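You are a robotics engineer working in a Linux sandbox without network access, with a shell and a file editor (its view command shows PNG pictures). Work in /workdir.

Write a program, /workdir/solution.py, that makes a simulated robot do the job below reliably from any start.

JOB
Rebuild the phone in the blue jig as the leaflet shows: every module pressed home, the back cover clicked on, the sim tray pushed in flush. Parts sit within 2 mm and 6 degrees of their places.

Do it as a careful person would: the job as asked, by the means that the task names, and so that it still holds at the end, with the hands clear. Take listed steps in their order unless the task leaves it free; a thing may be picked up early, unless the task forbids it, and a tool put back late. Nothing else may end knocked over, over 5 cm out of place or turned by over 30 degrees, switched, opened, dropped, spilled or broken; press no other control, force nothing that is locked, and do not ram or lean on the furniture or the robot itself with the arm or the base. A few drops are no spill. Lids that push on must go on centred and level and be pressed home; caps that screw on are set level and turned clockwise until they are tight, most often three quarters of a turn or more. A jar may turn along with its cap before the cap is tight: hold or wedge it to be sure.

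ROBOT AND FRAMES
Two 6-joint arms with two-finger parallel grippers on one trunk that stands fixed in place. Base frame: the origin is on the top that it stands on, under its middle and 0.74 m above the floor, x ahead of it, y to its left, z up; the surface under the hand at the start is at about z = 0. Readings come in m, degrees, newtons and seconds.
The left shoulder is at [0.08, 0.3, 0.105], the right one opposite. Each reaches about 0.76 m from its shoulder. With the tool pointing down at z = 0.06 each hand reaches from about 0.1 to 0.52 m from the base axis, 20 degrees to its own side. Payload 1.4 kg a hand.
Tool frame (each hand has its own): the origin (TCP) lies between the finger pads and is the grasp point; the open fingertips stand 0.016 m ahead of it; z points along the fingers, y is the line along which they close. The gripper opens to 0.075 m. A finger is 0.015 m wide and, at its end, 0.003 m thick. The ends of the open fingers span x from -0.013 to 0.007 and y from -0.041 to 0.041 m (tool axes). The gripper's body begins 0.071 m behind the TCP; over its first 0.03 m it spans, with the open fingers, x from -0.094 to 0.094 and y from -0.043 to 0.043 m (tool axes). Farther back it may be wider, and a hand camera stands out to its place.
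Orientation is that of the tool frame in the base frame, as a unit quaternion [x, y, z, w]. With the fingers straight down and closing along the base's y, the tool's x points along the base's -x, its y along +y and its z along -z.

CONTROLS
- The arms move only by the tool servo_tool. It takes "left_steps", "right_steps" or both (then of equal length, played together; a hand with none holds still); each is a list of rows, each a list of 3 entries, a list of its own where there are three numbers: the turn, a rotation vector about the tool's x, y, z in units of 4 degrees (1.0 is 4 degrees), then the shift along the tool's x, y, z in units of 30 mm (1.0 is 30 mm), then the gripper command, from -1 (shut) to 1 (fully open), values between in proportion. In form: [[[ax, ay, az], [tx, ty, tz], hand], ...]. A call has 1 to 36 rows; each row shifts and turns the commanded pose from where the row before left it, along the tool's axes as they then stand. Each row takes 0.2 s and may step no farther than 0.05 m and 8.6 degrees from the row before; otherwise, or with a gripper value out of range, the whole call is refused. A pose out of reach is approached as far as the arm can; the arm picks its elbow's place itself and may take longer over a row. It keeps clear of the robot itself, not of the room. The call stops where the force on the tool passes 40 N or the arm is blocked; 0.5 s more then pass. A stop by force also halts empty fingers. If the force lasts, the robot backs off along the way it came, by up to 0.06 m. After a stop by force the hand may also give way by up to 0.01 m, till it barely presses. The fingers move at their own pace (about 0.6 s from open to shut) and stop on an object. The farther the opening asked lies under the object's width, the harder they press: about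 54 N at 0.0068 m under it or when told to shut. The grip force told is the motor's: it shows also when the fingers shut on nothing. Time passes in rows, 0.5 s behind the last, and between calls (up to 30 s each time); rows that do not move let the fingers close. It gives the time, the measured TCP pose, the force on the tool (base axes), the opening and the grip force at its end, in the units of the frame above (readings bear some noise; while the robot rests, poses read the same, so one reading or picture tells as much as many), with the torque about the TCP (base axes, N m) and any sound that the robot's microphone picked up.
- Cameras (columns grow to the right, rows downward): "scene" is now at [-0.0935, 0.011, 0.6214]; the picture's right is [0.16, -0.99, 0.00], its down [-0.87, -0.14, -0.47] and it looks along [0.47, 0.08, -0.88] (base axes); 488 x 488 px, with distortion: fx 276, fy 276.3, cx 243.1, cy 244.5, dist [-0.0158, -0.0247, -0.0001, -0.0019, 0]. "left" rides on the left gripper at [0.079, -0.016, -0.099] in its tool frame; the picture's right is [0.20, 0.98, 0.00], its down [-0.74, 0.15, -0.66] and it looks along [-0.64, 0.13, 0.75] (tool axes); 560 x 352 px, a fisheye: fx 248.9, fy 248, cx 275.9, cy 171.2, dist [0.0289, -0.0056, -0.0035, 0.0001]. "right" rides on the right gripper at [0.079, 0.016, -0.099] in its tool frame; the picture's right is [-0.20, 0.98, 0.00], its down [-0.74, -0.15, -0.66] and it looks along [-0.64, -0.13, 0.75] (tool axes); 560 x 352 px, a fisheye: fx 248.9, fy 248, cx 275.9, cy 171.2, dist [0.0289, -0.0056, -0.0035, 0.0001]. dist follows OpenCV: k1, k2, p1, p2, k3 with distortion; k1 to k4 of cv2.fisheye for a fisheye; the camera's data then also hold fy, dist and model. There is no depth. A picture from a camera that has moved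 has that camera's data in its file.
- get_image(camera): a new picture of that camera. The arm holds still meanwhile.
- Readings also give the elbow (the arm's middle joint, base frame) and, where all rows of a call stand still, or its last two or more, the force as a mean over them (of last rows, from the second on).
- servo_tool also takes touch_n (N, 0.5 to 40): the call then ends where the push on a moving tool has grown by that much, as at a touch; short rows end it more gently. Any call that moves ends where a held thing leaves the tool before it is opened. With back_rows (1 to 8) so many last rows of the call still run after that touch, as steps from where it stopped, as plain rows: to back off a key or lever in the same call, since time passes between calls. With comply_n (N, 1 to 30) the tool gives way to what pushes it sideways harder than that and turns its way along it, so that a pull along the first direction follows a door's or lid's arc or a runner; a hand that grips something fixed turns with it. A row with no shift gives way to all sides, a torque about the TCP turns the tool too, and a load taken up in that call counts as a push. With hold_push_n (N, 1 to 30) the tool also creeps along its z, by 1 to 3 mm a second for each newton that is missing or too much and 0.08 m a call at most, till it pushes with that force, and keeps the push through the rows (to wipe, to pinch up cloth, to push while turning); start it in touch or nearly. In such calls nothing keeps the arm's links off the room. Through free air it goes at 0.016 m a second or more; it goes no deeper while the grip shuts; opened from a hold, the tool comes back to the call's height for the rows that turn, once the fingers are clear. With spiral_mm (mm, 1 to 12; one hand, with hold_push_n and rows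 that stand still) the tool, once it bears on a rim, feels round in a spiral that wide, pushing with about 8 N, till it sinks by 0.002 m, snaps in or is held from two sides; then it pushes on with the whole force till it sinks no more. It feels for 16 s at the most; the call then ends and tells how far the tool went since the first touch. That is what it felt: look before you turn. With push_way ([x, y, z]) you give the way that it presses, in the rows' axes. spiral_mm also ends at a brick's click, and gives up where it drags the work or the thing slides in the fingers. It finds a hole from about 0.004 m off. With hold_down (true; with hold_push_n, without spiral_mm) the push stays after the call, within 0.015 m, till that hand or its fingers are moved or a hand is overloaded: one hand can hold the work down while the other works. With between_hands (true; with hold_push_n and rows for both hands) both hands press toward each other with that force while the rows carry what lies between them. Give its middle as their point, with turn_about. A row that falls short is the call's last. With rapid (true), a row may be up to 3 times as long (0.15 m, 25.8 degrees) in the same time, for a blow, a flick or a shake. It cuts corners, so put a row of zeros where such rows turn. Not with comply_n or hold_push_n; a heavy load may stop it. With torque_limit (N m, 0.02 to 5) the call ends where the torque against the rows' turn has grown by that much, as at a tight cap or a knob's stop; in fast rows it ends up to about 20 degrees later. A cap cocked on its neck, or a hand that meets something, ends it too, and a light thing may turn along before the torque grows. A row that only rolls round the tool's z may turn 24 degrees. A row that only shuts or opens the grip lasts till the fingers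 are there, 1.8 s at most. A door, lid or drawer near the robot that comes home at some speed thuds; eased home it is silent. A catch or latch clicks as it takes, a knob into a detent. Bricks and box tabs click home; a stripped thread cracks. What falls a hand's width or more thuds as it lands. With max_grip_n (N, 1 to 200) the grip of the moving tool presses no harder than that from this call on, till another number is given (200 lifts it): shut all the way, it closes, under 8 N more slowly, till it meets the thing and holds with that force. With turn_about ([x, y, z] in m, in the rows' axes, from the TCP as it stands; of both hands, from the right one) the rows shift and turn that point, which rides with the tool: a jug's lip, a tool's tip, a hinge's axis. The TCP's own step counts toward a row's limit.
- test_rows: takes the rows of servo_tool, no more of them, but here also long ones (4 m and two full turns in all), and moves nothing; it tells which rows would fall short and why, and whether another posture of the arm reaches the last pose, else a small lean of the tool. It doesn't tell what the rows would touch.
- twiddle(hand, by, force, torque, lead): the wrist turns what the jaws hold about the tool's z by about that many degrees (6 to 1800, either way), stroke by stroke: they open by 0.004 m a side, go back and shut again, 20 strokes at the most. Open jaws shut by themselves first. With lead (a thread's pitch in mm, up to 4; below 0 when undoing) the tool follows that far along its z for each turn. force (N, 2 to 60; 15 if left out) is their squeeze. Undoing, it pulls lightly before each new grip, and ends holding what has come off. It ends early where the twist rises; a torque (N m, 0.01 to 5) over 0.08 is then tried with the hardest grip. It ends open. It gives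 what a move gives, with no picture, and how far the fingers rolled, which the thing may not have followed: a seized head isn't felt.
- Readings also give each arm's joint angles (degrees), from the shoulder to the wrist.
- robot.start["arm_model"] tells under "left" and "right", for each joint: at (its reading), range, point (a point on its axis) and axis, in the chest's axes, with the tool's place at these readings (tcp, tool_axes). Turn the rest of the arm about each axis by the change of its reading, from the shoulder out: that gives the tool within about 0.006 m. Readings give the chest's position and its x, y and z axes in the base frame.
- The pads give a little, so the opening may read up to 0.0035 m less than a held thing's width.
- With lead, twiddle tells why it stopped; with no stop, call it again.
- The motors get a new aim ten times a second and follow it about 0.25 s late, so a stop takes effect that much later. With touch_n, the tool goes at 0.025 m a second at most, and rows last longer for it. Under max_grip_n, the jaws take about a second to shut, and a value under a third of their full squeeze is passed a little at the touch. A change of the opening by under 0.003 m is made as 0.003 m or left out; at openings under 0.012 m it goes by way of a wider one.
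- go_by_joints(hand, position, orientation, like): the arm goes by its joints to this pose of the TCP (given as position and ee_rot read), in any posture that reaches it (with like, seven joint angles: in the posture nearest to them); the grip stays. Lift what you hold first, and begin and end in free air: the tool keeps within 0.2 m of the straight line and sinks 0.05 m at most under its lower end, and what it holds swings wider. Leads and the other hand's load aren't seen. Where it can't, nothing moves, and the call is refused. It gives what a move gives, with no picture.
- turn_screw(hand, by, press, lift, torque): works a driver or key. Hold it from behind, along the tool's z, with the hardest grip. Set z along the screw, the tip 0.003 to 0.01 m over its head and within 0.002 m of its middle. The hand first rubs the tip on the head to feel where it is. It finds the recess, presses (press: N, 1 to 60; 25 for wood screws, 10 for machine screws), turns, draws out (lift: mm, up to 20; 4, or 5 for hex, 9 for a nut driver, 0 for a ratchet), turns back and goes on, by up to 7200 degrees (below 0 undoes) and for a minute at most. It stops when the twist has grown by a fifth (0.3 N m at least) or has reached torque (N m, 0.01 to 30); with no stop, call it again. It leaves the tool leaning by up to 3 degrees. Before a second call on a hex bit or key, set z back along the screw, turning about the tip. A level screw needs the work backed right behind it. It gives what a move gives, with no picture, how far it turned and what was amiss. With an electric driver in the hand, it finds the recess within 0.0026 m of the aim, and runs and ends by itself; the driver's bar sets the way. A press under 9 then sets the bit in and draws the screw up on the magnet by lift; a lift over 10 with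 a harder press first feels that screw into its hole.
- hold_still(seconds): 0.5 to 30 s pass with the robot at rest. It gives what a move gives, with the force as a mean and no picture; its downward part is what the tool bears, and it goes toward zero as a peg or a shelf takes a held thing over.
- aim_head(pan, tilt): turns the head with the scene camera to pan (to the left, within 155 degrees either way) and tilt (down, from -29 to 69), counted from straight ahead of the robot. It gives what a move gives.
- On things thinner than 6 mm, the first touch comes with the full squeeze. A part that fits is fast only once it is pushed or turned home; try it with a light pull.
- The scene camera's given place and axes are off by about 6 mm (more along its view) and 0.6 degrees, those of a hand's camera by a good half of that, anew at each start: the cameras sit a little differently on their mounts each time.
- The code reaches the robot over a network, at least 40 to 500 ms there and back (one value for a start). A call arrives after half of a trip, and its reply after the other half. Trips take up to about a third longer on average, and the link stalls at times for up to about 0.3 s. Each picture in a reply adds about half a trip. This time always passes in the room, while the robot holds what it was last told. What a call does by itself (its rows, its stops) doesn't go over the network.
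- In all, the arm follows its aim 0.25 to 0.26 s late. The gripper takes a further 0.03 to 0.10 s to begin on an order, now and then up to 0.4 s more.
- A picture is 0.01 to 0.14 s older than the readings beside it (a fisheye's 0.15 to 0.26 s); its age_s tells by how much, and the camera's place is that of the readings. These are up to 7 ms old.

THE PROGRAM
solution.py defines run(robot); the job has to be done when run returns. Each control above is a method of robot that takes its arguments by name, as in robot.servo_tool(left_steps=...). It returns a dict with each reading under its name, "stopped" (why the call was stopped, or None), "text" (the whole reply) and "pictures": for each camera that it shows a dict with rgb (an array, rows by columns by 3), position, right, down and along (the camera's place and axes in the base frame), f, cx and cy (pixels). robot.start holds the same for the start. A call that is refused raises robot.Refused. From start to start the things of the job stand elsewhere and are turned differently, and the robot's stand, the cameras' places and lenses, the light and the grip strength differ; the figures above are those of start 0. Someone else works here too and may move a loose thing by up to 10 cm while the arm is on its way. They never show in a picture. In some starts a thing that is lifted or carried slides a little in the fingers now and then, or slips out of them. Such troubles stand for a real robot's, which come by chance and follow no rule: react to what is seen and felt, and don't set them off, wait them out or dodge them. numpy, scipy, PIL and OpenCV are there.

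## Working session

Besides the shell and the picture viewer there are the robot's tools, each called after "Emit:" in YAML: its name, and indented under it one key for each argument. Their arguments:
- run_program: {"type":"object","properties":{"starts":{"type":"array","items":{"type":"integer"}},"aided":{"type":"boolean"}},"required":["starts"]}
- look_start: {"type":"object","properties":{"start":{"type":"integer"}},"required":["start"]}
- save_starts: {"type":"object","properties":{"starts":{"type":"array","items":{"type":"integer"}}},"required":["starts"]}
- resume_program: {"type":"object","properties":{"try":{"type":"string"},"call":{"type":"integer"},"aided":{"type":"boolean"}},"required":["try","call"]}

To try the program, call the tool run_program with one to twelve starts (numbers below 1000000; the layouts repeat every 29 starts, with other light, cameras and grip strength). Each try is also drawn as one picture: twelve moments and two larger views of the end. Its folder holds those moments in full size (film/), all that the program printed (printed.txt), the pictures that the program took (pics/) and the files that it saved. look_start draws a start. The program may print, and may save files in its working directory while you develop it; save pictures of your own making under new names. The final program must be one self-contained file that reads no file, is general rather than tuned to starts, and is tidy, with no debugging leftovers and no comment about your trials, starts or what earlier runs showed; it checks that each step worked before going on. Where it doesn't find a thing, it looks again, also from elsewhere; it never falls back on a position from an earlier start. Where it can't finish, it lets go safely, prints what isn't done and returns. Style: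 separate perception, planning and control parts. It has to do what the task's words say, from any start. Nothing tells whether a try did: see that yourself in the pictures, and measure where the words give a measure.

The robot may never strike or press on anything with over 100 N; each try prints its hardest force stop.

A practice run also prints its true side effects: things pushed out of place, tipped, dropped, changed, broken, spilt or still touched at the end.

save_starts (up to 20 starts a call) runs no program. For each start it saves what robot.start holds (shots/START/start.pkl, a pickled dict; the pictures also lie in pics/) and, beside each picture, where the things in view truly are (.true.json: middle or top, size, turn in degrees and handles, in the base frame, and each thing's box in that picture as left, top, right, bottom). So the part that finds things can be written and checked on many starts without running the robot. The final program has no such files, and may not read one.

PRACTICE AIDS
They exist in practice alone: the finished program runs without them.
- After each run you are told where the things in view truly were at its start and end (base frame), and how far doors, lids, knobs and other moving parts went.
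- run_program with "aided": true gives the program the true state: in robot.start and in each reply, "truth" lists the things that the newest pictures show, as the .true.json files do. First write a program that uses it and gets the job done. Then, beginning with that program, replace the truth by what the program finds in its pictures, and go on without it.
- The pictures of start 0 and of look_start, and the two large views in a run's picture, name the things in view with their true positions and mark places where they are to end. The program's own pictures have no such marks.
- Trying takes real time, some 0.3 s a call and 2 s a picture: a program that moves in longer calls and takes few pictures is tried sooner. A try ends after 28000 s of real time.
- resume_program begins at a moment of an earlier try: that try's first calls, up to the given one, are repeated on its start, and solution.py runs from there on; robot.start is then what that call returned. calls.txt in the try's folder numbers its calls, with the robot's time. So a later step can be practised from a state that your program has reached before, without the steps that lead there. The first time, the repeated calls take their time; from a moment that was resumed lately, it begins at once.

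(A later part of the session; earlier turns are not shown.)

```bash
cd /workdir && wc -l src/* && cat src/h_control.py
```

```text
   146 src/a_geometry.py
   193 src/b_models.py
   369 src/c_vision.py
   157 src/d_search.py
   143 src/e_estimate.py
   370 src/f_scene.py
   216 src/g_plan.py
   160 src/h_control.py
   490 src/i_job.py
  2244 total


# ----------------------------------------------------------------------------
# Control: one hand, moved in true coordinates.
# ----------------------------------------------------------------------------

class Hand:
    """The soft joints trail their command by a `slack`, which is tracked and allowed for.
    The first joint, which bears no weight, also trails its motor by some backlash."""

    ROWS_PER_CALL = 36
    BLOCKED = 4.0
    BACKLASH = 0.13
    USUAL_SLACK = np.array([0.24, 0.3, 0.15, 0.1, 0.07, 0.08])
    STIFFNESS = np.array([24.4, 24.4, 24.4, 12.0, 12.0, 12.0])
    MOST_SLACK = np.array([0.7, 1.0, 1.0, 0.8, 0.5, 0.5])

    def __init__(self, robot, side, estimate):
        self.robot, self.side, self.estimate = robot, side, estimate
        self.chain = estimate.chains[side]
        self.sounds = []
        self._read(robot.start, robot.start[f"{side}_joint angles"][0])
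        self.slack = np.zeros(6)
        picture = robot.start["pictures"][side]
        self.lens = Lens(picture)
        self.mount = inverse(camera_pose(picture)) @ self.chain.forward(self.angles) @ TIP_IN_TOOL
        self.asked_opening = self.opening

    def _read(self, reply, swing):
        tool = np.eye(4)
        tool[:3, :3] = Rotation.from_quat(reply[f"{self.side}_ee_rot"]).as_matrix()
        tool[:3, 3] = np.multiply(reply[f"{self.side}_position"], 1000)
        self.angles = self.chain.solve(tool, np.array(reply[f"{self.side}_joint angles"])[self.chain.used])
        self.angles[0] += np.clip(swing - self.angles[0], -self.BACKLASH, self.BACKLASH)
        self.opening, self.squeeze = reply[f"{self.side}_opening"] * 1000, reply[f"{self.side}_grip_force"]
        self.sounds += [sound for sound in ("snap", "pop") if sound in (reply.get("heard") or "")]

    @property
    def tip(self):
        return self.estimate.tip(self.side, self.angles)

    @property
    def camera(self):
        return self.tip @ inverse(self.mount)

    def picture(self):
        return self.robot.get_image(camera=self.side)["pictures"][self.side]["rgb"].astype(np.float32)

    def _rows(self, commands):
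        grip = float(np.clip(2 * self.asked_opening / WIDEST - 1, -1, 1))
        tools = self.chain.forward(np.array([self.angles + self.slack, *commands]))
        return {f"{self.side}_steps": [[(turn_of(step) / 4).tolist(), (step[:3, 3] / 30).tolist(), grip]
                                       for step in np.linalg.inv(tools[:-1]) @ tools[1:]]}

    def _play(self, commands, **options):
        """Run through joint commands, one to a row. Returns why it stopped early, if it did."""
        for first in range(0, len(commands), self.ROWS_PER_CALL):
            batch = commands[first:first + self.ROWS_PER_CALL]
            swing = self.angles[0]
            for command in batch:
                swing = np.clip(swing, command[0] - 3 * self.BACKLASH, command[0] + 3 * self.BACKLASH)
            reply = self.robot.servo_tool(**self._rows(batch), **options)
            self._read(reply, swing)
            if reply["stopped"] or "out of reach" in reply["text"]:
                self.slack = np.zeros(6)
                return reply["stopped"] or "out of reach"
            self.slack = batch[-1] - self.angles
        return None

    def _path(self, tips, pace, turning=7):
        """Joint angles that take the wrist along straight lines, as far as the joints' limits allow."""
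        ends, limits = self.estimate.angles(self.side, tips), (self.chain.limits + (1.5, -1.5)).T
        if self.chain.room(ends).min() < -10:
            raise Trouble(f"the {self.side} hand cannot reach so far")
        path = [self.angles]
        for end in ends.clip(*limits):
            samples = self.chain.forward(np.linspace(path[-1], end, 9))
            steps = np.linalg.inv(samples[:-1]) @ samples[1:]
            length, turn = (8 * np.linalg.norm(part, axis=1).max() for part in (steps[:, :3, 3], turn_of(steps)))
            seeds = np.linspace(path[-1], end, int(max(length / pace, turn / turning)) + 2)
            line = self.chain.forward(seeds)
            guide = np.c_[(line @ self.chain.roll_centre)[:, :2, 3], line[:, 2, 3]]
            line[:, :3, 3] += np.linspace(guide[0], guide[-1], len(line)) - guide
            angles = self.chain.solve(line, seeds)
            path += list(np.where(np.isnan(angles), seeds, angles).clip(*limits)[1:])

    def _lead(self, path):
        """Commands for a path: each joint is led by the slack that its direction takes."""
        slack, commands = self.slack.clip(-self.MOST_SLACK, self.MOST_SLACK), []
        for before, angles in zip(path, path[1:]):
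            change = angles - before
            slack = slack + (np.sign(change) * self.USUAL_SLACK - slack) * np.minimum(abs(change) / 0.08, 1)
            commands.append(angles + slack)
        return commands

    def can_reach(self, *tips):
        """Ask the robot whether the arm gets through these poses without meeting itself."""
        path = self._path(tips, 400, 40)[1:]
        return "fall short" not in self.robot.test_rows(**self._rows(path))["text"]

    def move(self, *tips, opening=None, pace=30.0, free=True):
        """Move through true tip poses. A move through `free` air also corrects the tracked slack."""
        if opening is not None:
            self.asked_opening = opening
        step = twist_of(inverse(self.tip) @ tips[-1])
        self.estimate.stir(self.side, np.linalg.norm(step[:3]) + 2 * np.linalg.norm(step[3:]))
        path = self._path(tips, pace)
        commands = self._lead(path)
        stopped = self._play(commands + commands[-1:])
        if stopped:
            raise Trouble(f"the {self.side} hand did not get through: {stopped}")
        if free:
            self.slack += 0.3 * (commands[-1] - path[-1] - self.slack)
            self.slack = self.slack.clip(-self.MOST_SLACK, self.MOST_SLACK)

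    def miss(self, goal):
        """How far the tip is off a goal: sideways, and in height."""
        offset = self.tip[:3, 3] - goal[:3, 3]
        return np.linalg.norm(offset[:2]), abs(offset[2])

    def settle(self, goal, tolerance, tries=8):
        """Move to a goal and correct by the readings until it is met (sideways, and in height)."""
        for moves in range(tries):
            if np.less(self.miss(goal), tolerance).all():
                break
            log("MISS", moves, np.round(self.miss(goal), 1)) if moves and max(self.miss(goal)) > 2.2 else None
            if moves >= 2 and max(self.miss(goal)) > self.BLOCKED:
                raise Trouble(f"something is in the {self.side} hand's way")
            self.move(goal, pace=6)

    def grip(self, opening, force=None, ease=0.0):
        """Move the fingers alone. The arm gives up a share `ease` of its slack, so as not to creep or press on."""
        self.asked_opening = opening
        self.estimate.stir(self.side, 5)
        command = self.angles + (1 - ease) * self.slack
        self._play([command] * (4 if force else 1), **({"max_grip_n": force} if force else {}))

    def close_on(self, width, force):
        """Shut the fingers. Returns whether they hold something of this width, which the pads narrow a little."""
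        for ease in (0.7, 0, 0):
            self.grip(0, force, ease)
            if self.squeeze > force / 3:
                break
        return abs(self.opening - width + 0.7) < 1.5

    def push(self, forces, until=None):
        """Push on what the tip touches with one force after another, then ease off.
        With `until`, stop as soon as that sound is heard, and return whether it was the last one."""
        base, heard = self.angles + self.slack, len(self.sounds)
        tips = self.chain.forward(self.angles + 0.01 * np.eye(7, 6)) @ TIP_IN_TOOL
        commands = base + forces @ (tips[:6, :3, 3] - tips[6, :3, 3]).T / 0.01 / self.STIFFNESS
        for batch in commands[:, None] if until else [commands]:
            ramps = zip([self.angles + self.slack, *batch], batch)
            stopped = self._play([row for before, after in ramps for row in ((before + after) / 2, after, after)])
            if stopped or until in self.sounds[heard:]:
                break
        if not stopped:
            self._play(list(np.linspace(self.angles + self.slack, base, 5)[1:]) + [base])
        return self.sounds[heard:][-1:] == [until]
```

```bash
cd /workdir && cat src/i_job.py
```

```text
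# ----------------------------------------------------------------------------
# Control: the steps of the job.
# ----------------------------------------------------------------------------

ATTEMPTS = 8
LIKELY, CERTAIN = 0.75, 1.15  # scores of a search
GRIP_FORCE = 15.0
RUN_UP = 24.0
SNAPPING = np.outer((9, 15, 21, 27, 33), (0, 0, -1))
SEATING = np.outer((10, 20), (0, 0, -1))


class Job:
    def __init__(self, robot):
        start = robot.start
        self.robot = robot
        self.estimate = Estimate({side: Chain(start["arm_model"][side], start["chest position"]) for side in ("left", "right")})
        self.scene = Scene(robot, self.estimate)
        self.hands = {side: Hand(robot, side, self.estimate) for side in self.estimate.chains}
        self.busy = None
        self.grasp = self.taken_from = None
        self.tried = {part: [] for part in LEAFLET_ORDER}
        self.mishaps = (Trouble, robot.Refused, ValueError, LookupError, cv2.error)

    # Getting about

    def seat(self, part):
        return self.estimate.place("jig") @ flat_pose(*part.seat)

    def take_turn(self, side=None):
        """Clear the other hand, or both, out of the way."""
        if self.busy not in (side, None):
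            self.travel(self.hands[self.busy], PARKING[self.busy])
        self.busy = side
        return self.hands.get(side)

    def travel(self, hand, goal, opening=None):
        """Up, over and down to a goal, the higher the more of the hand or of its load hangs below the tips."""
        loads = [carry(where.pose, part.skin) for part, where in self.scene.parts.items() if where.holder == hand.side]
        lowest = max(overhang(tip, points) for tip in (hand.tip, goal) for points in (GRIPPER_BODY, *loads))
        height = TRAVEL_HEIGHT + max(lowest - 7, 0)
        if hand.tip[2, 3] < height - 12:
            hand.move(at_height(hand.tip, height), pace=10)
        route = [at_height(tip, height) for tip in (hand.tip, goal) if tip[2, 3] < height - 3]
        hand.move(*route, goal, opening=opening)

    def align(self, hand, goal, look, tolerance, tries=4):
        """Move and look in turns until the hand is at a goal, which the looks may shift."""
        for _ in range(tries):
            hand.settle(goal(), np.multiply(tolerance, 0.8))
            look()
            if np.less(hand.miss(goal()), tolerance).all():
                return True
        return False

    def reachable(self, side, tips):
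        """Whether a hand can come down to all of these poses, with some room to spare."""
        hand, route = self.take_turn(side), []
        for tip in tips:
            inward = hand.chain.points[0] - tip[:3, 3]
            above = at_height(tip, max(TRAVEL_HEIGHT, tip[2, 3]))
            route += [above, pose((*(6 * inward[:2] / np.linalg.norm(inward[:2])), -3)) @ tip, above]
        return hand.can_reach(*route)

    def first_reachable(self, tips):
        """The first of some poses in the jig's frame that a hand can come up to from the slot's side, and that hand."""
        for tip, side in product(tips, sorted(self.hands, key=lambda side: side != self.busy)):
            route = [self.estimate.place("jig") @ pose((-out, 0, 0)) @ tip for out in (RUN_UP, 0)]
            if strain(self.scene, side, [route])[0] < np.inf and self.reachable(side, route[:1]):
                return self.hands[side], tip
        raise Trouble("no hand gets at the phone from the slot's side")

    # Looking

    def begin(self):
        """Lift the hands over whatever stands near them, and get to know them and the table."""
        for side, hand in self.hands.items():
            hand.move(pose((*(hand.tip - PARKING[side])[:2, 3], 0)) @ PARKING[side], PARKING[side], opening=WIDEST)
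            first = self.robot.start["pictures"][side]["rgb"].astype(np.float32)
            if not (self.scene.calibrate(hand, first) or self.scene.calibrate(hand, hand.picture())):
                raise Trouble(f"the {side} camera does not show its fingers")
        self.survey()

    def survey(self):
        """With the hands away, find the large things on the table, if need be with the head turned."""
        self.take_turn()
        in_use = {"jig", *(where.holder for where in self.scene.parts.values() if where.holder in FIXTURES or not where.astray)}
        picture = self.scene.overview()
        missing = self.scene.survey(picture, [name for name in (*FIXTURES, BACK_COVER.name) if name in in_use])
        for turn in (20, -20):
            missing = missing and self.scene.survey(self.scene.overview(turn), missing)
        self.scene.chart(picture)
        never_seen = [name for name in FIXTURES if name not in self.scene.from_afar]
        if never_seen:
            raise Trouble(f"the {never_seen[0]} is nowhere to be seen")

    def look(self, hand, fixture, part=None, freedom=None):
        """Make sure of a fixture. Returns a part's pose on its holder, or None if it does not show there."""
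        for _ in range(2):
            sighting = self.scene.look(hand, fixture, part, freedom)
            if sighting.fixture:
                return sighting.part
        raise Trouble(f"the {fixture} is not where it was")

    def watch_part(self, hand, part):
        """See that a part lies where it is thought to, and follow it if it has shifted."""
        where = self.scene.parts[part]
        seen = self.look(hand, where.holder, part, ASTRAY if where.astray else LYING)
        if seen is None:
            raise Trouble(f"the {part.name} is not where it was")
        self.scene.follow(part, seen, hand.camera[:3, 3])

    def watch_load(self, hand, part):
        """Look at the jig, and follow the held part if it has slid in the fingers."""
        seen = self.look(hand, "jig", part, abs(np.kron(np.eye(2), self.scene.parts[part].pose[:3, :3].T)) @ HELD)
        if seen is not None:
            self.scene.follow_slide(part, seen, inverse(hand.mount)[:3, 3])

    def visits(self, centre, height):
        """Bring a camera to one view of a place after another."""
        for side, tip in viewpoints(self.scene, centre, height):
            if self.reachable(side, [tip]):
                self.travel(self.hands[side], tip, WIDEST)
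                yield self.hands[side]

    def confirm(self, part, guess):
        """Look closely at what may be a part, until it is clear how it lies. Returns a score and its pose."""
        centre, views, guesses, best = (guess @ part.centre)[:3, 3], [], [guess], (0, guess)
        for hand in islice(self.visits(centre, TRAVEL_HEIGHT), 4):
            views.append(View(self.scene, hand, part))
            guesses += [place for _, place in views[-1].candidates(centre, 10 + part.size.max() / 2)[:3]]
            best, *others = verdicts(views, guesses)
            rival = max([0.6] + [score for score, place in others if not alike(part, place, best[1], 8, 30)])
            log("confirm", [(round(a, 2), (b @ part.centre)[:3, 3].round(), round(yaw_of(b)), round(tilt_of(b))) for a, b in [best, *others][:5]])
            if (best[0] - rival) * len(views) > 0.45 or len(views) > 1 and best[0] < 0.5:
                break
        return best

    def find(self, part, centre):
        """Search for a part around a place from several sides, and then farther off."""
        examined, best = [], (0, None)
        around = [carry(flat_pose(*centre, turn), (SEARCH_RADIUS, 0, 0)) for turn in range(0, 360, 45)]
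        for middle, count in [(centre, 4)] + [(middle, 1) for middle in around]:
            for hand in islice(self.visits(middle, SEARCH_HEIGHT), count):
                candidates = View(self.scene, hand, part).candidates(middle, SEARCH_RADIUS)
                log("search", [(round(a, 2), (b @ part.centre)[:3, 3].round(), round(yaw_of(b)), round(tilt_of(b))) for a, b in candidates[:5]])
                for score, guess in candidates[:3]:
                    spot = (guess @ part.centre)[:3, 3]
                    if score > LIKELY and all(np.linalg.norm(spot - other) > 8 for other in examined):
                        examined.append(spot)
                        best = best_first([best, self.confirm(part, guess)])[0]
                        if best[0] > CERTAIN:
                            return self.scene.note(part, best[1])
            if best[0] > LIKELY:
                return self.scene.note(part, best[1])
        raise Trouble(f"the {part.name} is nowhere to be seen")

    # Taking and setting down

    def choose(self, part, places):
        """The best grasp with which a hand can take a part at the first place and bring it to the others."""
        relief = self.scene.relief(part)
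        ways = sorted(grasps(self.scene, part, places), key=lambda way: way.cost + sum(map(way.likeness, self.tried[part])))
        for grasp in islice(filter(None, (with_room(way, places[0], relief) for way in ways)), 14):
            if self.reachable(grasp.side, [place @ grasp.pose for place in places]):
                return grasp
        return None

    def pick(self, part, grasp):
        hand = self.take_turn(grasp.side)

        def goal():
            return self.scene.place_of(part) @ grasp.pose

        def look():
            self.watch_part(hand, part)

        self.travel(hand, at_height(goal(), TRAVEL_HEIGHT), grasp.opening)
        look()
        self.tried[part].append(grasp)
        hand.move(at_height(goal(), carry(self.scene.place_of(part), part.skin)[:, 2].max() + 6))
        look()
        self.align(hand, goal, look, (0.9, 0.6))
        if grasp.spare < 1:
            hand.move(raised(goal(), -2), pace=2, free=False)
        self.grasp, self.taken_from = grasp, self.scene.place_of(part)
        if not hand.close_on(grasp.width, GRIP_FORCE):
            hand.grip(grasp.opening)
            raise Trouble(f"the fingers missed the {part.name}")
        self.tried[part].pop()
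        off = twist_of(inverse(goal()) @ hand.tip) * (1, 0, grasp.spare >= 1, 0, 1, 0)
        log("held off", off)
        self.scene.parts[part] = Whereabouts(hand.side, inverse(grasp.pose @ pose(off[:3], off[3:])))
        hand.move(raised(hand.tip, 12), pace=6)

    def set_down(self, part, place):
        """Lay the held part down at a place."""
        hand, held = self.hands[self.grasp.side], self.scene.parts[part].pose
        self.travel(hand, raised(place, 8) @ inverse(held))
        hand.move(raised(place, -2) @ inverse(held), pace=2, free=False)
        self.scene.note(part, at_height(hand.tip @ held, place[2, 3]))
        hand.grip(self.grasp.opening, ease=1)
        hand.move(hand.tip @ pose((0, 0, -20)), pace=8)

    def shift(self, part, grasp, place):
        """Take a part and lay it down elsewhere."""
        self.pick(part, grasp)
        self.tried[part].append(grasp)
        self.set_down(part, place)

    def stop_over(self, part, seat):
        """Move a part to a place from which a hand can bring it to its seat. Returns whether there is one."""
        here = self.scene.place_of(part)
        for place in stopovers(self.scene, part, here, seat)[:8]:
            grasp = self.choose(part, [place, seat]) and self.choose(part, [here, place])
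            if grasp:
                self.shift(part, grasp, place)
                return True
        return False

    def turn_over(self, part, seat):
        """Take a part however it lies, turn it toward face up, let it go at a free place and see how it has landed."""
        for grasp, tip in islice(turnovers(self.scene, part, self.tried[part], seat[:3, 3]), 24):
            if self.reachable(grasp.side, [self.scene.place_of(part) @ grasp.pose, raised(tip, TRAVEL_HEIGHT), tip]):
                log("TURN", grasp.side, grasp.kind, twist_of(grasp.pose), grasp.spare, "tip", tip[:3, 3], tip[:3, 2], "tilt", tilt_of(tip @ inverse(grasp.pose)))
                self.shift(part, grasp, tip @ inverse(grasp.pose))
                return self.find(part, tip[:3, 3] * (1, 1, 0))
        raise Trouble(f"no hand can take the {part.name} where it lies")

    def fetch(self, part):
        """Take a part so that it can be put in. If it does not lie well for that, lay it anew first."""
        for _ in range(ATTEMPTS):
            here, seat = self.scene.place_of(part), self.seat(part)
            if part is SIM_TRAY:
                seat = seat @ pose((-part.size[0] - 10, 0, 0))
            grasp = tilt_of(here) < 25 and self.choose(part, [here, seat])
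            if grasp:
                return self.pick(part, grasp)
            if not (tilt_of(here) < 25 and self.stop_over(part, seat)):
                self.turn_over(part, seat)
        raise Trouble(f"the {part.name} does not come to lie face up")

    # Building in

    def stance(self, part):
        """A hand and a pose from which to work on a part that is in the phone."""
        for grasp in grasps(self.scene, part, [self.seat(part)])[:14]:
            if self.reachable(grasp.side, [self.seat(part) @ grasp.pose]):
                return grasp
        raise Trouble(f"no hand gets at the {part.name}'s seat")

    def lay_in(self, part):
        """Let the held part go just over its seat."""
        hand, where = self.take_turn(self.grasp.side), self.scene.parts[part]

        def goal(height):
            return raised(self.seat(part), height) @ inverse(where.pose)

        def look():
            self.watch_load(hand, part)

        def drop():
            return release_height(part, self.grasp, goal(0), self.scene.relief(part))

        self.travel(hand, at_height(goal(0), TRAVEL_HEIGHT - 5))
        look()
        hover = max(drop() + 1.5, RIM + 3.5 - part.seat[2])
        hand.move(goal(hover + 2))
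        self.align(hand, lambda: goal(hover), look, (0.9, 1.6), 2)
        height = drop()
        log("drop", height, "hover", hover)
        if not any(self.align(hand, lambda: goal(height), look, tolerance) for tolerance in ((0.5, 1.25), (0.9, 1.5))):
            raise Trouble(f"the {part.name} does not come to rest over its seat")
        log("release", hand.tip[:3, 3] - goal(height)[:3, 3])
        hand.grip(self.grasp.width + LETTING_GO)
        self.scene.parts[part] = Whereabouts("jig", raised(flat_pose(*part.seat), PROUD * part.snaps))
        hand.move(raised(hand.tip, 12), pace=6)
        seen = self.look(hand, "jig", part, LANDED)
        if seen is not None and not near_seat(part, Whereabouts("jig", seen)):
            raise Trouble(f"the {part.name} has landed beside its seat")

    def bear_on(self, part, grasp, forces, spot=(0, 0)):
        """Push on a spot of a part in the phone with the shut fingers, with one force
        after another. Returns whether the part has snapped in."""
        hand, seated = self.take_turn(grasp.side), flat_pose(*part.seat)
        self.scene.parts[part] = Whereabouts("jig", seated)
        tip = pressing_pose(seated @ grasp.pose, np.add(part.seat[:2], spot), self.scene.solids_of("jig"))

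        def goal(height):
            return raised(self.estimate.place("jig") @ tip, height)

        if hand.miss(goal(0))[0] > 15:
            self.travel(hand, goal(15))
        hand.move(goal(8), opening=0)
        if hand.opening > 2:
            hand.grip(0)
        self.align(hand, lambda: goal(5), lambda: self.look(hand, "jig"), (0.9, 1.5))
        hand.move(goal(-2), pace=3, free=False)
        log("touch", (hand.tip - goal(0))[:3, 3])
        snapped = hand.push(forces @ self.estimate.place("jig")[:3, :3].T, until="snap")
        log("after", (hand.tip - goal(0))[:3, 3], snapped)
        hand.move(raised(hand.tip, 15), pace=8)
        return snapped

    def ease_in(self, part, grasp):
        """Take a part off its pocket's edge: stroke it inward from each side. Returns whether it has snapped in."""
        reach = np.minimum(part.size[:2] / 2 - 1.8, 12)
        return any(self.bear_on(part, grasp, np.array([(0, 0, -8), (*-4 * side, -8)]), side * reach)
                   for side in np.array([(0, -1), (-1, 0), (0, 1), (1, 0)]))

    def lies_home(self, part):
        """Whether a part is seen down in its seat. It takes several views to tell how high its top is."""
        top, lines = (0, 0, part.top), []
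        self.scene.parts[part] = Whereabouts("jig", flat_pose(*part.seat))
        for hand in islice(self.visits(self.seat(part)[:3, 3], TRAVEL_HEIGHT), 5):
            seen = self.scene.look(hand, "jig", part, ASTRAY).part
            if seen is not None and near_seat(part, Whereabouts("jig", seen)):
                lines.append(((inverse(self.estimate.place("jig")) @ hand.camera)[:3, 3], carry(seen, top)))
            if len(lines) == 3:
                break
        off = meeting_point(lines) - part.seat - top if len(lines) > 1 else None
        log("HOME", part.name, len(lines), off, true_of(self.robot, part.name))
        return off is not None and (abs(off) < (1.6, 1.6, 0.55)).all()

    def press(self, part, grasp):
        """Press a part until it is heard to snap in or seen to lie in its seat. Returns whether it is home."""
        for attempt in range(3):
            if attempt and self.ease_in(part, grasp):
                return True
            if self.bear_on(part, grasp, SNAPPING if part.snaps else SEATING) or self.lies_home(part):
                return True
        return False

    def take_out(self, part):
        """Take a part that is stuck in its pocket, if the fingers get at it, so that it can be laid in anew."""
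        self.scene.parts[part] = Whereabouts("jig", raised(flat_pose(*part.seat), 0.5))
        grasp = self.choose(part, [self.scene.place_of(part)])
        if grasp:
            self.pick(part, grasp)

    def insert(self, part):
        """Put the held tray's inner end into its slot. It is aimed high, since a blocked end slides down."""
        hand, where = self.take_turn(self.grasp.side), self.scene.parts[part]

        def goal(out, height):
            return self.seat(part) @ pose((-part.size[0] - out, 0, height)) @ inverse(where.pose)

        def look():
            self.watch_load(hand, part)

        def depth():
            return (inverse(self.seat(part)) @ hand.tip @ where.pose)[0, 3] + part.size[0]

        def enters(height):
            self.align(hand, lambda: goal(5, height), look, (0.5, 0.6))
            for out in range(2, -21, -3):
                hand.move(goal(out, height if out > -5 else 0.4), pace=2, free=False)
                log("insert", out, (hand.tip - goal(out, 0))[:3, 3])
                if depth() > 14.5 or depth() + out < -4.2:
                    break
            return depth() > 8 and hand.miss(goal(0, 0))[1] < 2.2

        self.travel(hand, goal(14, 2))
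        look()
        if not any(enters(height) for height in (1, 1.8, 1.4, 2.5, 0.3, 1.8)):
            hand.move(goal(14, 2), pace=6)
            raise Trouble(f"the {part.name} does not go into its slot")
        self.scene.parts[part] = Whereabouts("jig", flat_pose(*part.seat) @ pose((depth() - part.size[0], 0, 0)))
        hand.grip(self.grasp.width + LETTING_GO)
        hand.move(pose(-24 * self.seat(part)[:3, 0]) @ hand.tip, pace=6)
        if self.look(hand, "jig", part, SLIDING) is None:
            raise Trouble(f"the {part.name} has not stayed in its slot")

    def is_flush(self, part):
        """Look from above whether the tray still sticks out."""
        hand, tip = self.first_reachable(overlooking_poses(flat_pose(*part.seat)))
        self.travel(hand, self.estimate.place("jig") @ tip, WIDEST)
        self.look(hand, "jig")
        return not self.scene.sticks_out(hand, part)

    def push_flush(self, part):
        """Push the tray in with the shut fingers until it is seen to be flush. They rise a little
        as they push, since pressing the tray down would lever the phone out of the jig."""
        for height, force in ((0, 10), (2, 16), (3.5, 16), (3, 24)):
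            hand, tip = self.first_reachable(pushing_poses(flat_pose(*part.seat)))

            def goal(out):
                return self.estimate.place("jig") @ pose((-out, 0, height - out / 15)) @ tip

            if np.less(hand.miss(goal(RUN_UP)), (30, 15)).all():
                hand.move(goal(RUN_UP), opening=0)
            else:
                self.travel(hand, goal(RUN_UP), 0)
            self.align(hand, lambda: goal(RUN_UP - 3), lambda: self.look(hand, "jig"), (1, 1))
            for out in (15, 9, 3, -2):
                hand.move(goal(out), pace=2, free=False)
            hand.push(np.outer((force / 2, force), self.seat(part)[:3, 0]))
            log("pushed", (hand.tip - goal(0))[:3, 3])
            hand.move(goal(15), pace=6)
            if self.is_flush(part):
                return
        raise Trouble(f"the {part.name} does not go in flush")

    def build_in(self, part):
        """Do whatever is left to do for a part, from where it is now."""
        where = self.scene.parts[part]
        if where.holder not in self.hands and not near_seat(part, where):
            self.fetch(part)
        held = self.scene.parts[part].holder in self.hands
        if held:
            (self.insert if part is SIM_TRAY else self.lay_in)(part)
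        if part is SIM_TRAY:
            self.push_flush(part)
        elif not self.press(part, self.grasp if held else self.stance(part)):
            if not part.snaps:
                self.take_out(part)
            raise Trouble(f"the {part.name} does not go home")

    def recover(self, part):
        """After a mishap, find out anew where the part and everything else is.
        A part that is still in the hand is put back unless its grasp deserves another try."""
        hand = self.hands.get(self.scene.parts[part].holder)
        if hand and not hand.close_on(self.grasp.width, GRIP_FORCE):
            self.scene.note(part, flat_pose(*hand.tip[:2, 3]), ())
            hand.grip(self.grasp.width + LETTING_GO)
        elif hand and self.grasp in self.tried[part]:
            self.set_down(part, self.taken_from)
        elif hand:
            self.tried[part].append(self.grasp)
        self.survey()
        where = self.scene.parts[part]
        if where.holder not in self.hands and (part is not SIM_TRAY or where.holder != "jig" or where.astray):
            self.find(part, self.scene.place_of(part)[:3, 3])

    def fit_in(self, part, lost=False):
        for attempt in range(ATTEMPTS):
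            try:
                if attempt or lost:
                    self.recover(part)
                return self.build_in(part)
            except self.mishaps as trouble:
                print(f"Trouble with the {part.name}: {trouble}")
                log("TROUBLE", part.name, trouble)
        raise Trouble(f"the {part.name} is still not in after {ATTEMPTS} attempts")

    def mend(self, parts):
        """If a part has been heard to pop out and not to snap back, press the parts once more, the latest first."""
        sounds = [hand.sounds.pop() for hand in self.hands.values() for _ in list(hand.sounds)]
        if "pop" in sounds and sounds.count("snap") - sounds.count("pop") < parts[-1].snaps:
            for part in [BACK_COVER] if BACK_COVER in parts else parts[::-1]:
                try:
                    if part.snaps and self.bear_on(part, self.stance(part), SNAPPING):
                        break
                except self.mishaps as trouble:
                    print(f"Trouble in pressing the {part.name} again: {trouble}")

    def inspect(self, parts):
        """See that the parts which nothing holds are still in their seats, and put back any that is not."""
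        for part in parts:
            if not part.snaps and not self.lies_home(part):
                self.fit_in(part, lost=True)

    def retire(self):
        """Put back what is still in a hand, and take the hands away."""
        for _ in range(3):
            try:
                for part, where in list(self.scene.parts.items()):
                    if where.holder in self.hands:
                        self.set_down(part, self.taken_from)
                return self.take_turn()
            except self.mishaps as trouble:
                print(f"Trouble in taking the hands away: {trouble}")


def run(robot):
    job, done = Job(robot), []
    try:
        job.begin()
        for part in LEAFLET_ORDER:
            if part is BACK_COVER:
                job.inspect(done)
            job.fit_in(part)
            done.append(part)
            job.mend(done)
    except job.mishaps as trouble:
        print(f"Stopped, because {trouble}.")
        print("Not built in:", ", ".join(part.name for part in LEAFLET_ORDER[len(done):]))
    job.retire()
```

```bash
cd /workdir && cat src/f_scene.py
```

```text
# ----------------------------------------------------------------------------
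# Perception: what lies where.
# ----------------------------------------------------------------------------

WORK_AREA = (40, 640, -450, 500)
CELL = 4
SEARCH_RADIUS = 130.0
STEEPNESS = 2.15

# How far a part may be off in a look: shift and turn in its own axes.
LYING = (1.5, 1.5, 0.02, 0.05, 0.05, 4)
LANDED = (1.5, 1.5, 0.5, 3, 3, 5)
ASTRAY = (3, 3, 1, 2, 2, 8)
TUMBLED = (3, 3, 1, 10, 10, 10)
SLIDING = (3, 0.3, 0.1, 0.3, 1, 1)
HELD = (2.5, 0.1, 0.5, 0.2, 3, 0.3)  # in the tip's axes


@dataclass
class Whereabouts:
    """A part's pose on its `holder`: a fixture, a hand, or, where it lies loose, itself.
    It is `astray` where it has come to lie by chance."""
    holder: str
    pose: np.ndarray
    astray: bool = False


@dataclass
class Sighting:
    """What a look showed: whether it found the fixture, and the part's pose on its holder if it found that."""
    fixture: bool
    part: np.ndarray = None


def square(centre, radius):
    return np.repeat(centre[:2], 2) + (-radius, radius, -radius, radius)


def cell_values(chart, places):
    """What a chart of the work area's cells holds at some places."""
    cells = ((places[..., :2] - WORK_AREA[::2]) / CELL).round().astype(int).clip(0, np.subtract(chart.shape[::-1], 1))
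    return chart[cells[..., 1], cells[..., 0]]


def best_first(entries):
    return sorted(entries, key=lambda entry: -entry[0])


def fingers_of(hand):
    """What a hand hides in the pictures of its own camera."""
    return Body(finger_solids(hand.opening, 0.3) + PALM, hand.mount, mask=True)


def least_turned(part, place, like):
    """Of the poses in which a part looks the same, the one most like another."""
    turn = yaw_of(inverse(place) @ like)
    return place @ flat_pose(0, 0, 0, turn - wrap(turn, part.symmetry))


def alike(part, place, other, shift, turn):
    """Whether two poses of a part differ by less than a shift and a turn."""
    apart = twist_of(inverse(other) @ least_turned(part, place, other))
    return np.linalg.norm(apart[:3]) < shift and np.linalg.norm(apart[3:]) < turn


def near_seat(part, where):
    """Whether a part lies so near its seat that pushing it is all that is left to do."""
    shift = (20, 3) if part is SIM_TRAY else 3
    return (where.holder == "jig" and (abs(where.pose[:2, 3] - part.seat[:2]) < shift).all() and tilt_of(where.pose) < 20
            and abs(wrap(yaw_of(where.pose), part.symmetry)) < 8 and where.pose[2, 3] > part.seat[2] - 3)


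def lie_of(part, place):
    """The way of lying that is nearest to a pose."""
    return min(part.lies, key=lambda lie: tilt_of(place @ inverse(lie)))


def come_to_rest(part, place, eye, relief):
    """One camera cannot tell near from far: slide a pose along the line of sight
    until the part bears on what is under it. Where it can lie level there, it does."""
    lie, middle = lie_of(part, place), (place @ part.centre)[:3, 3]
    level = flat_pose(*middle, yaw_of(place @ inverse(lie))) @ at_height(lie @ part.centre, 0) @ inverse(part.centre)
    ray = (middle - eye) / (eye[2] - middle[2])
    for frame in (level, place):
        sink = 0.0
        for sinks in (np.arange(-20, 20.0), np.linspace(0, 1, 6)):
            points = carry(frame, part.skin) + (sink + sinks[:, None, None]) * ray
            gaps = points[..., 2] - relief(points.reshape(-1, 3)).reshape(len(sinks), -1)
            free = gaps.min(1) > 0
            touches = np.flatnonzero(free[:-1] & ~free[1:])
            if len(touches) == 0:
                return place
            touch = touches[abs(sinks[touches]).argmin()]
            sink += sinks[touch]
        bearing = carry(lie, part.skin[gaps[touch] < 0.5])[:, :2]
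        steady = 0.25 * carry(lie, part.skin)[:, :2].max(0).clip(0, 8)
        if frame is place or len(bearing) and (bearing.min(0) < -steady).all() and (bearing.max(0) > steady).all():
            return pose(sink * ray) @ frame


class Scene:
    GOOD_MATCH = 0.53

    def __init__(self, robot, estimate):
        self.robot, self.estimate = robot, estimate
        self.lens = Lens(robot.start["pictures"]["scene"])
        self.parts = {part: Whereabouts(part.rest, flat_pose(*part.post[:2], POST_TOP)) if part.rest else
                      Whereabouts(part.name, np.eye(4)) for part in LEAFLET_ORDER}
        self.head_turn = 0
        self.from_afar = {}
        self.charts = []

    def solids_of(self, fixture, without=None):
        return FIXTURES.get(fixture, []) + [solid for part, where in self.parts.items()
                                            if where.holder == fixture and part is not without
                                            for solid in moved(part.solids, where.pose)]

    def place_of(self, part):
        return self.estimate.place(self.parts[part].holder) @ self.parts[part].pose

    def standing(self, part):
        """Names of the fixtures and of the parts that lie by themselves, one part aside."""
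        return [*FIXTURES, *(other.name for other, where in self.parts.items() if where.holder == other.name != part.name)]

    def surroundings(self, part):
        """Solids and place of everything that is known to be on the table, a part aside."""
        return [(self.solids_of(name, part), self.estimate.place(name)) for name in self.standing(part)]

    def relief(self, part):
        """A function that tells how high a part's surroundings are under some points."""
        groups = self.surroundings(part)
        return lambda points: np.max([surface(solids, carry(inverse(place), points)[:, :2]) for solids, place in groups], 0)

    def note(self, part, place, holders=FIXTURES):
        """Record that a part lies astray at a place, on one of these fixtures or by itself."""
        for holder in holders:
            if (abs((inverse(self.estimate.place(holder)) @ place)[:2, 3]) < FIXTURES[holder][0].cage[-1, :2] + 10).all():
                break
        else:
            holder = part.name
            self.estimate.put(holder, place, 3.0)
            self.from_afar.pop(holder, None)
        self.parts[part] = Whereabouts(holder, inverse(self.estimate.place(holder)) @ place, True)

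    def follow(self, part, seen, eye):
        """Take in a measured pose of a part on its holder. A part on its post is held to be
        exactly in place unless it is clearly not."""
        where = self.parts[part]
        if where.astray and where.holder in FIXTURES:
            holder = self.estimate.place(where.holder)
            seen = inverse(holder) @ come_to_rest(part, holder @ seen, eye, self.relief(part))
        if where.astray or not alike(part, seen, where.pose, 1.2, 7):
            where.pose = least_turned(part, seen, where.pose)

    def follow_slide(self, part, seen, eye):
        """Take in a held part's measured pose if it has clearly slid. Only the shift across the line of sight shows."""
        where = self.parts[part]
        ray = (where.pose[:3, 3] - eye) * (1, 0, 1)
        log("drift", (seen - where.pose)[:3, 3], turn_of(seen @ inverse(where.pose)))
        seen = pose(ray * (ray @ (where.pose - seen)[:3, 3]) / (ray @ ray)) @ seen
        if not alike(part, seen, where.pose, 1.6, 8):
            log("ADOPT", (seen - where.pose)[:3, 3])
            where.pose = seen

    def overview(self, turn=0):
        """A picture from the scene camera, with the head turned so far from where it began."""
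        if turn != self.head_turn:
            pan, tilt = self.robot.start["head pan, tilt"]
            self.robot.aim_head(pan=pan + turn, tilt=tilt)
            self.head_turn = turn
        return self.robot.get_image(camera="scene")["pictures"]["scene"]

    def bare_table(self, picture):
        """Which cells of the work area show nothing but the table in a picture of the scene camera."""
        seen, inside, _ = top_view(self.lens, picture["rgb"].astype(np.float32), camera_pose(picture), WORK_AREA, 0, CELL)
        hue = np.log(soften(seen, 0.8) + 20)
        hue -= hue.mean(-1, keepdims=True)
        return inside & (np.linalg.norm(hue - np.median(hue[inside], 0), axis=-1) < 0.13)

    def find_from_afar(self, picture, solids, before=None):
        """Where a large thing stands in a picture of the scene camera, if it shows: near where it
        stood `before`, or anywhere. Unlike its likeness on the leaflet, it has bare table around it."""
        area = WORK_AREA if before is None else square(before[:3, 3], SEARCH_RADIUS)
        image, camera, bare = picture["rgb"].astype(np.float32), camera_pose(picture), self.bare_table(picture)
        height = np.median([solid.points[:, 2].mean() for solid in solids])
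        around = np.pad(rounded(*np.ptp(solids[0].points, axis=0)[:2] + 36, 30, 8), ((0, 0), (0, 1)))
        found = []
        for x, y, yaw, score in propose_places(self.lens, image, camera, solids, area, min(height, 16), 3, 3):
            if score > 0.3 and cell_values(bare, carry(flat_pose(x, y, 0, yaw), around)).mean() > 0.25:
                body = Body(solids, inverse(camera) @ flat_pose(x, y, 0, yaw), (8, 8, 0.5, 0.1, 0.1, 5))
                align_body(self.lens, image, [body], body, 5, 1)
                fit_bodies(self.lens, image, [body], 5)
                log("afar", round(score, 2), round(body.match, 2), (camera @ body.pose)[:2, 3].round())
                unturned = before is not None and abs(wrap(yaw - yaw_of(before))) < 60
                if body.match > (0.45 if unturned else 0.7):
                    found.append((score + body.match + 0.1 * unturned, camera @ body.pose))
        return max(found, key=lambda entry: entry[0])[1] if found else None

    def survey(self, picture, names):
        """Look for large things in a picture of the scene camera, and start anew with those
        that have moved since the last time. Returns the ones that do not show."""
        missing = []
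        for name in names:
            before = self.from_afar.get(name)
            place = self.find_from_afar(picture, self.solids_of(name), before)
            if place is None:
                missing.append(name)
                continue
            if before is None or (abs(twist_of(inverse(before) @ place)) > (4, 4, 9, 9, 9, 2)).any():
                self.estimate.put(name, place)
            self.from_afar[name] = place
        return missing

    def covered(self, holders, margin):
        """Which cells of the work area lie within a margin of these fixtures or loose parts."""
        cells = np.stack(np.meshgrid(np.arange(*WORK_AREA[:2], CELL), np.arange(*WORK_AREA[2:], CELL)), -1)
        places = [(self.estimate.place(name), self.solids_of(name)[0].cage[-1, :2]) for name in holders]
        return np.any([(abs((cells - place[:2, 3]) @ place[:2, :2]) < half + margin).all(-1) for place, half in places], 0)

    def chart(self, picture):
        """Note how far each cell is from the unknown things on the table; inside them it counts below zero."""
        known = self.bare_table(picture) | self.covered(filter(self.solids_of, self.from_afar), 15)
        outside, inside = (cv2.distanceTransform(mask.astype(np.uint8), cv2.DIST_L2, 5) for mask in (known, ~known))
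        self.charts.append((outside - inside) * CELL)

    def skyline(self, places):
        """How high the unknown things that stood beyond the arms' feet at first may be, if they are as steep as the leaflet."""
        return STEEPNESS * (12 - cell_values(self.charts[0], places)) * (places[..., 0] > 300)

    def ceiling(self, part, places):
        """How high anything but a part may be near some places."""
        unknown = np.where(cell_values(self.charts[-1], places) > 6, 0, np.maximum(self.skyline(places), 40))
        tops = [cell_values(self.covered([name], 10), places) * max(solid.cage[-1, 2] for solid in self.solids_of(name))
                for name in self.standing(part)]
        return np.max([unknown, *tops], 0)

    def clearance(self, part, places):
        """How far table places are from everything but a part."""
        free = (self.charts[-1] > 0) & ~self.covered(self.standing(part), 0)
        return cell_values(cv2.distanceTransform(np.pad(np.uint8(free), 1), cv2.DIST_L2, 5)[1:-1, 1:-1] * CELL, places)

    def calibrate(self, hand, image):
        """Find the open fingers in a picture of their own camera."""
        fingers = Body(finger_solids(hand.opening), hand.mount, (5, 5, 5, 0.3, 0.3, 0.3), (0, 0, -10))
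        palm = Body(PALM, hand.mount, mask=True)
        for reach, scale in ((24, 2), (6, 1)):
            align_body(hand.lens, image, [fingers, palm], fingers, reach, scale)
            palm.pose = fingers.pose
        fit_bodies(hand.lens, image, [fingers, palm], 8)
        if fingers.match > 0.75:
            hand.mount = fingers.pose
        return fingers.match > 0.75

    def _orient(self, hand, image, fixture, part, expected=True):
        """Fit a fixture to a hand's picture, and learn from that where the hand is. A part on it
        or in the hand is drawn where it is `expected`. Returns the fixture, the fingers and that part."""
        place, where = self.estimate.place(fixture), self.parts.get(part)
        apart = part is not None and fixture != part.name
        doubt = self.estimate.doubt(hand.side, hand.angles, fixture)
        shift, turn = max(2.0, 2 * doubt[:3].max()), max(1.0, 2 * doubt[3:].max())
        anchor = Body(self.solids_of(fixture, part if apart else None), inverse(hand.camera) @ place,
                      (shift,) * 3 + (turn,) * 3, (inverse(place) @ hand.tip)[:3, 3])
        bodies = [anchor, fingers_of(hand)]
        if apart and expected and where.holder == hand.side:
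            bodies.append(Body(part.solids, hand.mount @ where.pose))
        for reach, scale in ((60, 3), (16, 2), (6, 1))[0 if shift > 9 else 1 if shift > 3 else 2:]:
            align_body(hand.lens, image, bodies, anchor, reach, scale)
        if apart and expected and where.holder == fixture:
            bodies.append(Body(part.solids, anchor.pose @ where.pose))
        fit_bodies(hand.lens, image, bodies, 5)
        if anchor.match > self.GOOD_MATCH:
            seen = inverse(anchor.pose) @ hand.mount
            axes = np.kron(np.eye(2), seen[:3, :3])
            noise = 9 * axes.T @ anchor.covariance @ axes + 0.04 ** 2 * np.eye(6)
            self.estimate.observe(hand.side, hand.angles, fixture, seen, noise)
        anchor.freedom = None
        self.last = image, bodies  # dev
        return bodies

    def look(self, hand, fixture, part=None, freedom=None):
        """Take a picture with a hand's camera, learn from it where the hand is relative to
        a fixture, and measure a part that is on that fixture or in the hand."""
        image = hand.picture()
        bodies = self._orient(hand, image, fixture, part)
        sighting = Sighting(bodies[0].match > self.GOOD_MATCH)
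        if len(bodies) > 2:
            where, subject = self.parts[part], bodies[2]
            holder = hand.mount if where.holder == hand.side else bodies[0].pose
            subject.pose, subject.freedom = holder @ where.pose, freedom
            if measure(hand.lens, image, bodies, subject):
                sighting.part = inverse(holder) @ subject.pose
        elif sighting.fixture and part is not None:
            sighting.part = self.parts[part].pose
        return sighting

    def sticks_out(self, hand, part):
        """Whether a picture from above shows the tray sticking out of its slot, by a millimetre or more."""
        image = hand.picture()
        bodies = self._orient(hand, image, "jig", part, False)
        places = [flat_pose(*part.seat) @ pose((-out, 0, 0)) for out in np.arange(1.5, 24)]
        trays = [Body(part.solids, bodies[0].pose @ place) for place in places]
        evidence = [weigh_evidence(hand.lens, image, bodies + [tray], tray) for tray in trays]
        log("protrusion", np.round(evidence, 2))
        out = max(evidence) > 0.28
        self.parts[part] = Whereabouts("jig", places[np.argmax(evidence)] if out else flat_pose(*part.seat))
        return out

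    def known_bodies(self, hand, image, part):
        """Everything but a part, with the things that are well in view fitted to a hand's picture."""
        fitted = {}
        for name in self.standing(part):
            outline = carry(self.estimate.place(name), self.solids_of(name, part)[0].cage)
            if hand.lens.shows(carry(inverse(hand.camera), outline)) > 0.25:
                anchor = self._orient(hand, image, name, part, False)[0]
                if anchor.match > self.GOOD_MATCH:
                    fitted[name] = anchor
        return [fitted.get(name) or Body(self.solids_of(name, part), inverse(hand.camera) @ self.estimate.place(name))
                for name in self.standing(part)] + [fingers_of(hand)]


class View:
    """A picture of a hand's camera in which a lost part is looked for."""

    def __init__(self, scene, hand, part):
        self.part, self.lens, self.image = part, hand.lens, hand.picture()
        self.known = scene.known_bodies(hand, self.image, part)
        self.camera, self.relief = hand.camera, scene.relief(part)
        self.backdrop = Backdrop(self.lens, self.image, self.known)

    def _guesses(self, area):
        """Poses that the part may have in an area, by its colours and by its outline."""
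        part, camera, backdrop = self.part, self.camera, self.backdrop
        by_colour = [guess for spot in backdrop.spots(camera, part, area, 4) for guess in backdrop.guesses(camera, part, spot)]
        yield from (place for _, place in best_first(by_colour)[:8])
        cell = np.clip(part.size.max() / 30, 0.8, 2.5)
        for lie, ground in product(part.lies[:2], (3, DECK)):
            solids = moved(part.solids, lie)
            for x, y, yaw, _ in propose_places(self.lens, backdrop.strange, camera, solids, area, ground + part.size[2], cell, 3):
                place = come_to_rest(part, flat_pose(x, y, ground, yaw) @ lie, camera[:3, 3], self.relief)
                if abs((place @ inverse(lie))[2, 3] - ground) < 16:
                    yield place

    def rate(self, guess):
        """A score for the part's being near a pose, and the pose that fits best."""
        subject = Body(self.part.solids, inverse(self.camera) @ guess, TUMBLED)
        bodies = self.known + [subject]
        if measure(self.lens, self.image, bodies, subject):
            place = come_to_rest(self.part, self.camera @ subject.pose, self.camera[:3, 3], self.relief)
            if 0 < (place @ self.part.centre)[2, 3] < TRAVEL_HEIGHT:
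                marks, spill = weigh_markings(self.lens, self.image, bodies), min(self.backdrop.spill(bodies), 1)
                self.notes = subject.match, subject.evidence, marks, spill, subject.pixels  # dev
                return subject.match + subject.evidence + 0.6 * marks - 0.5 * spill, place
        self.notes = None  # dev
        return 0.0, guess

    def candidates(self, centre, radius):
        """Scores and poses of the different things that look like the part around a place, best first."""
        found = []
        for score, place in best_first(map(self.rate, self._guesses(square(centre, radius)))):
            if score > 0.55 and not any(alike(self.part, place, other, 3, 20) for _, other in found):
                found.append((score, place))
        return found


def verdicts(views, guesses):
    """Mean scores of some poses of a part over several views, each with the best view's own fit, best first."""
    ratings = [[view.rate(guess) for view in views] for guess in guesses]
    return best_first((np.mean([score for score, _ in row]), best_first(row)[0][1]) for row in ratings)
```

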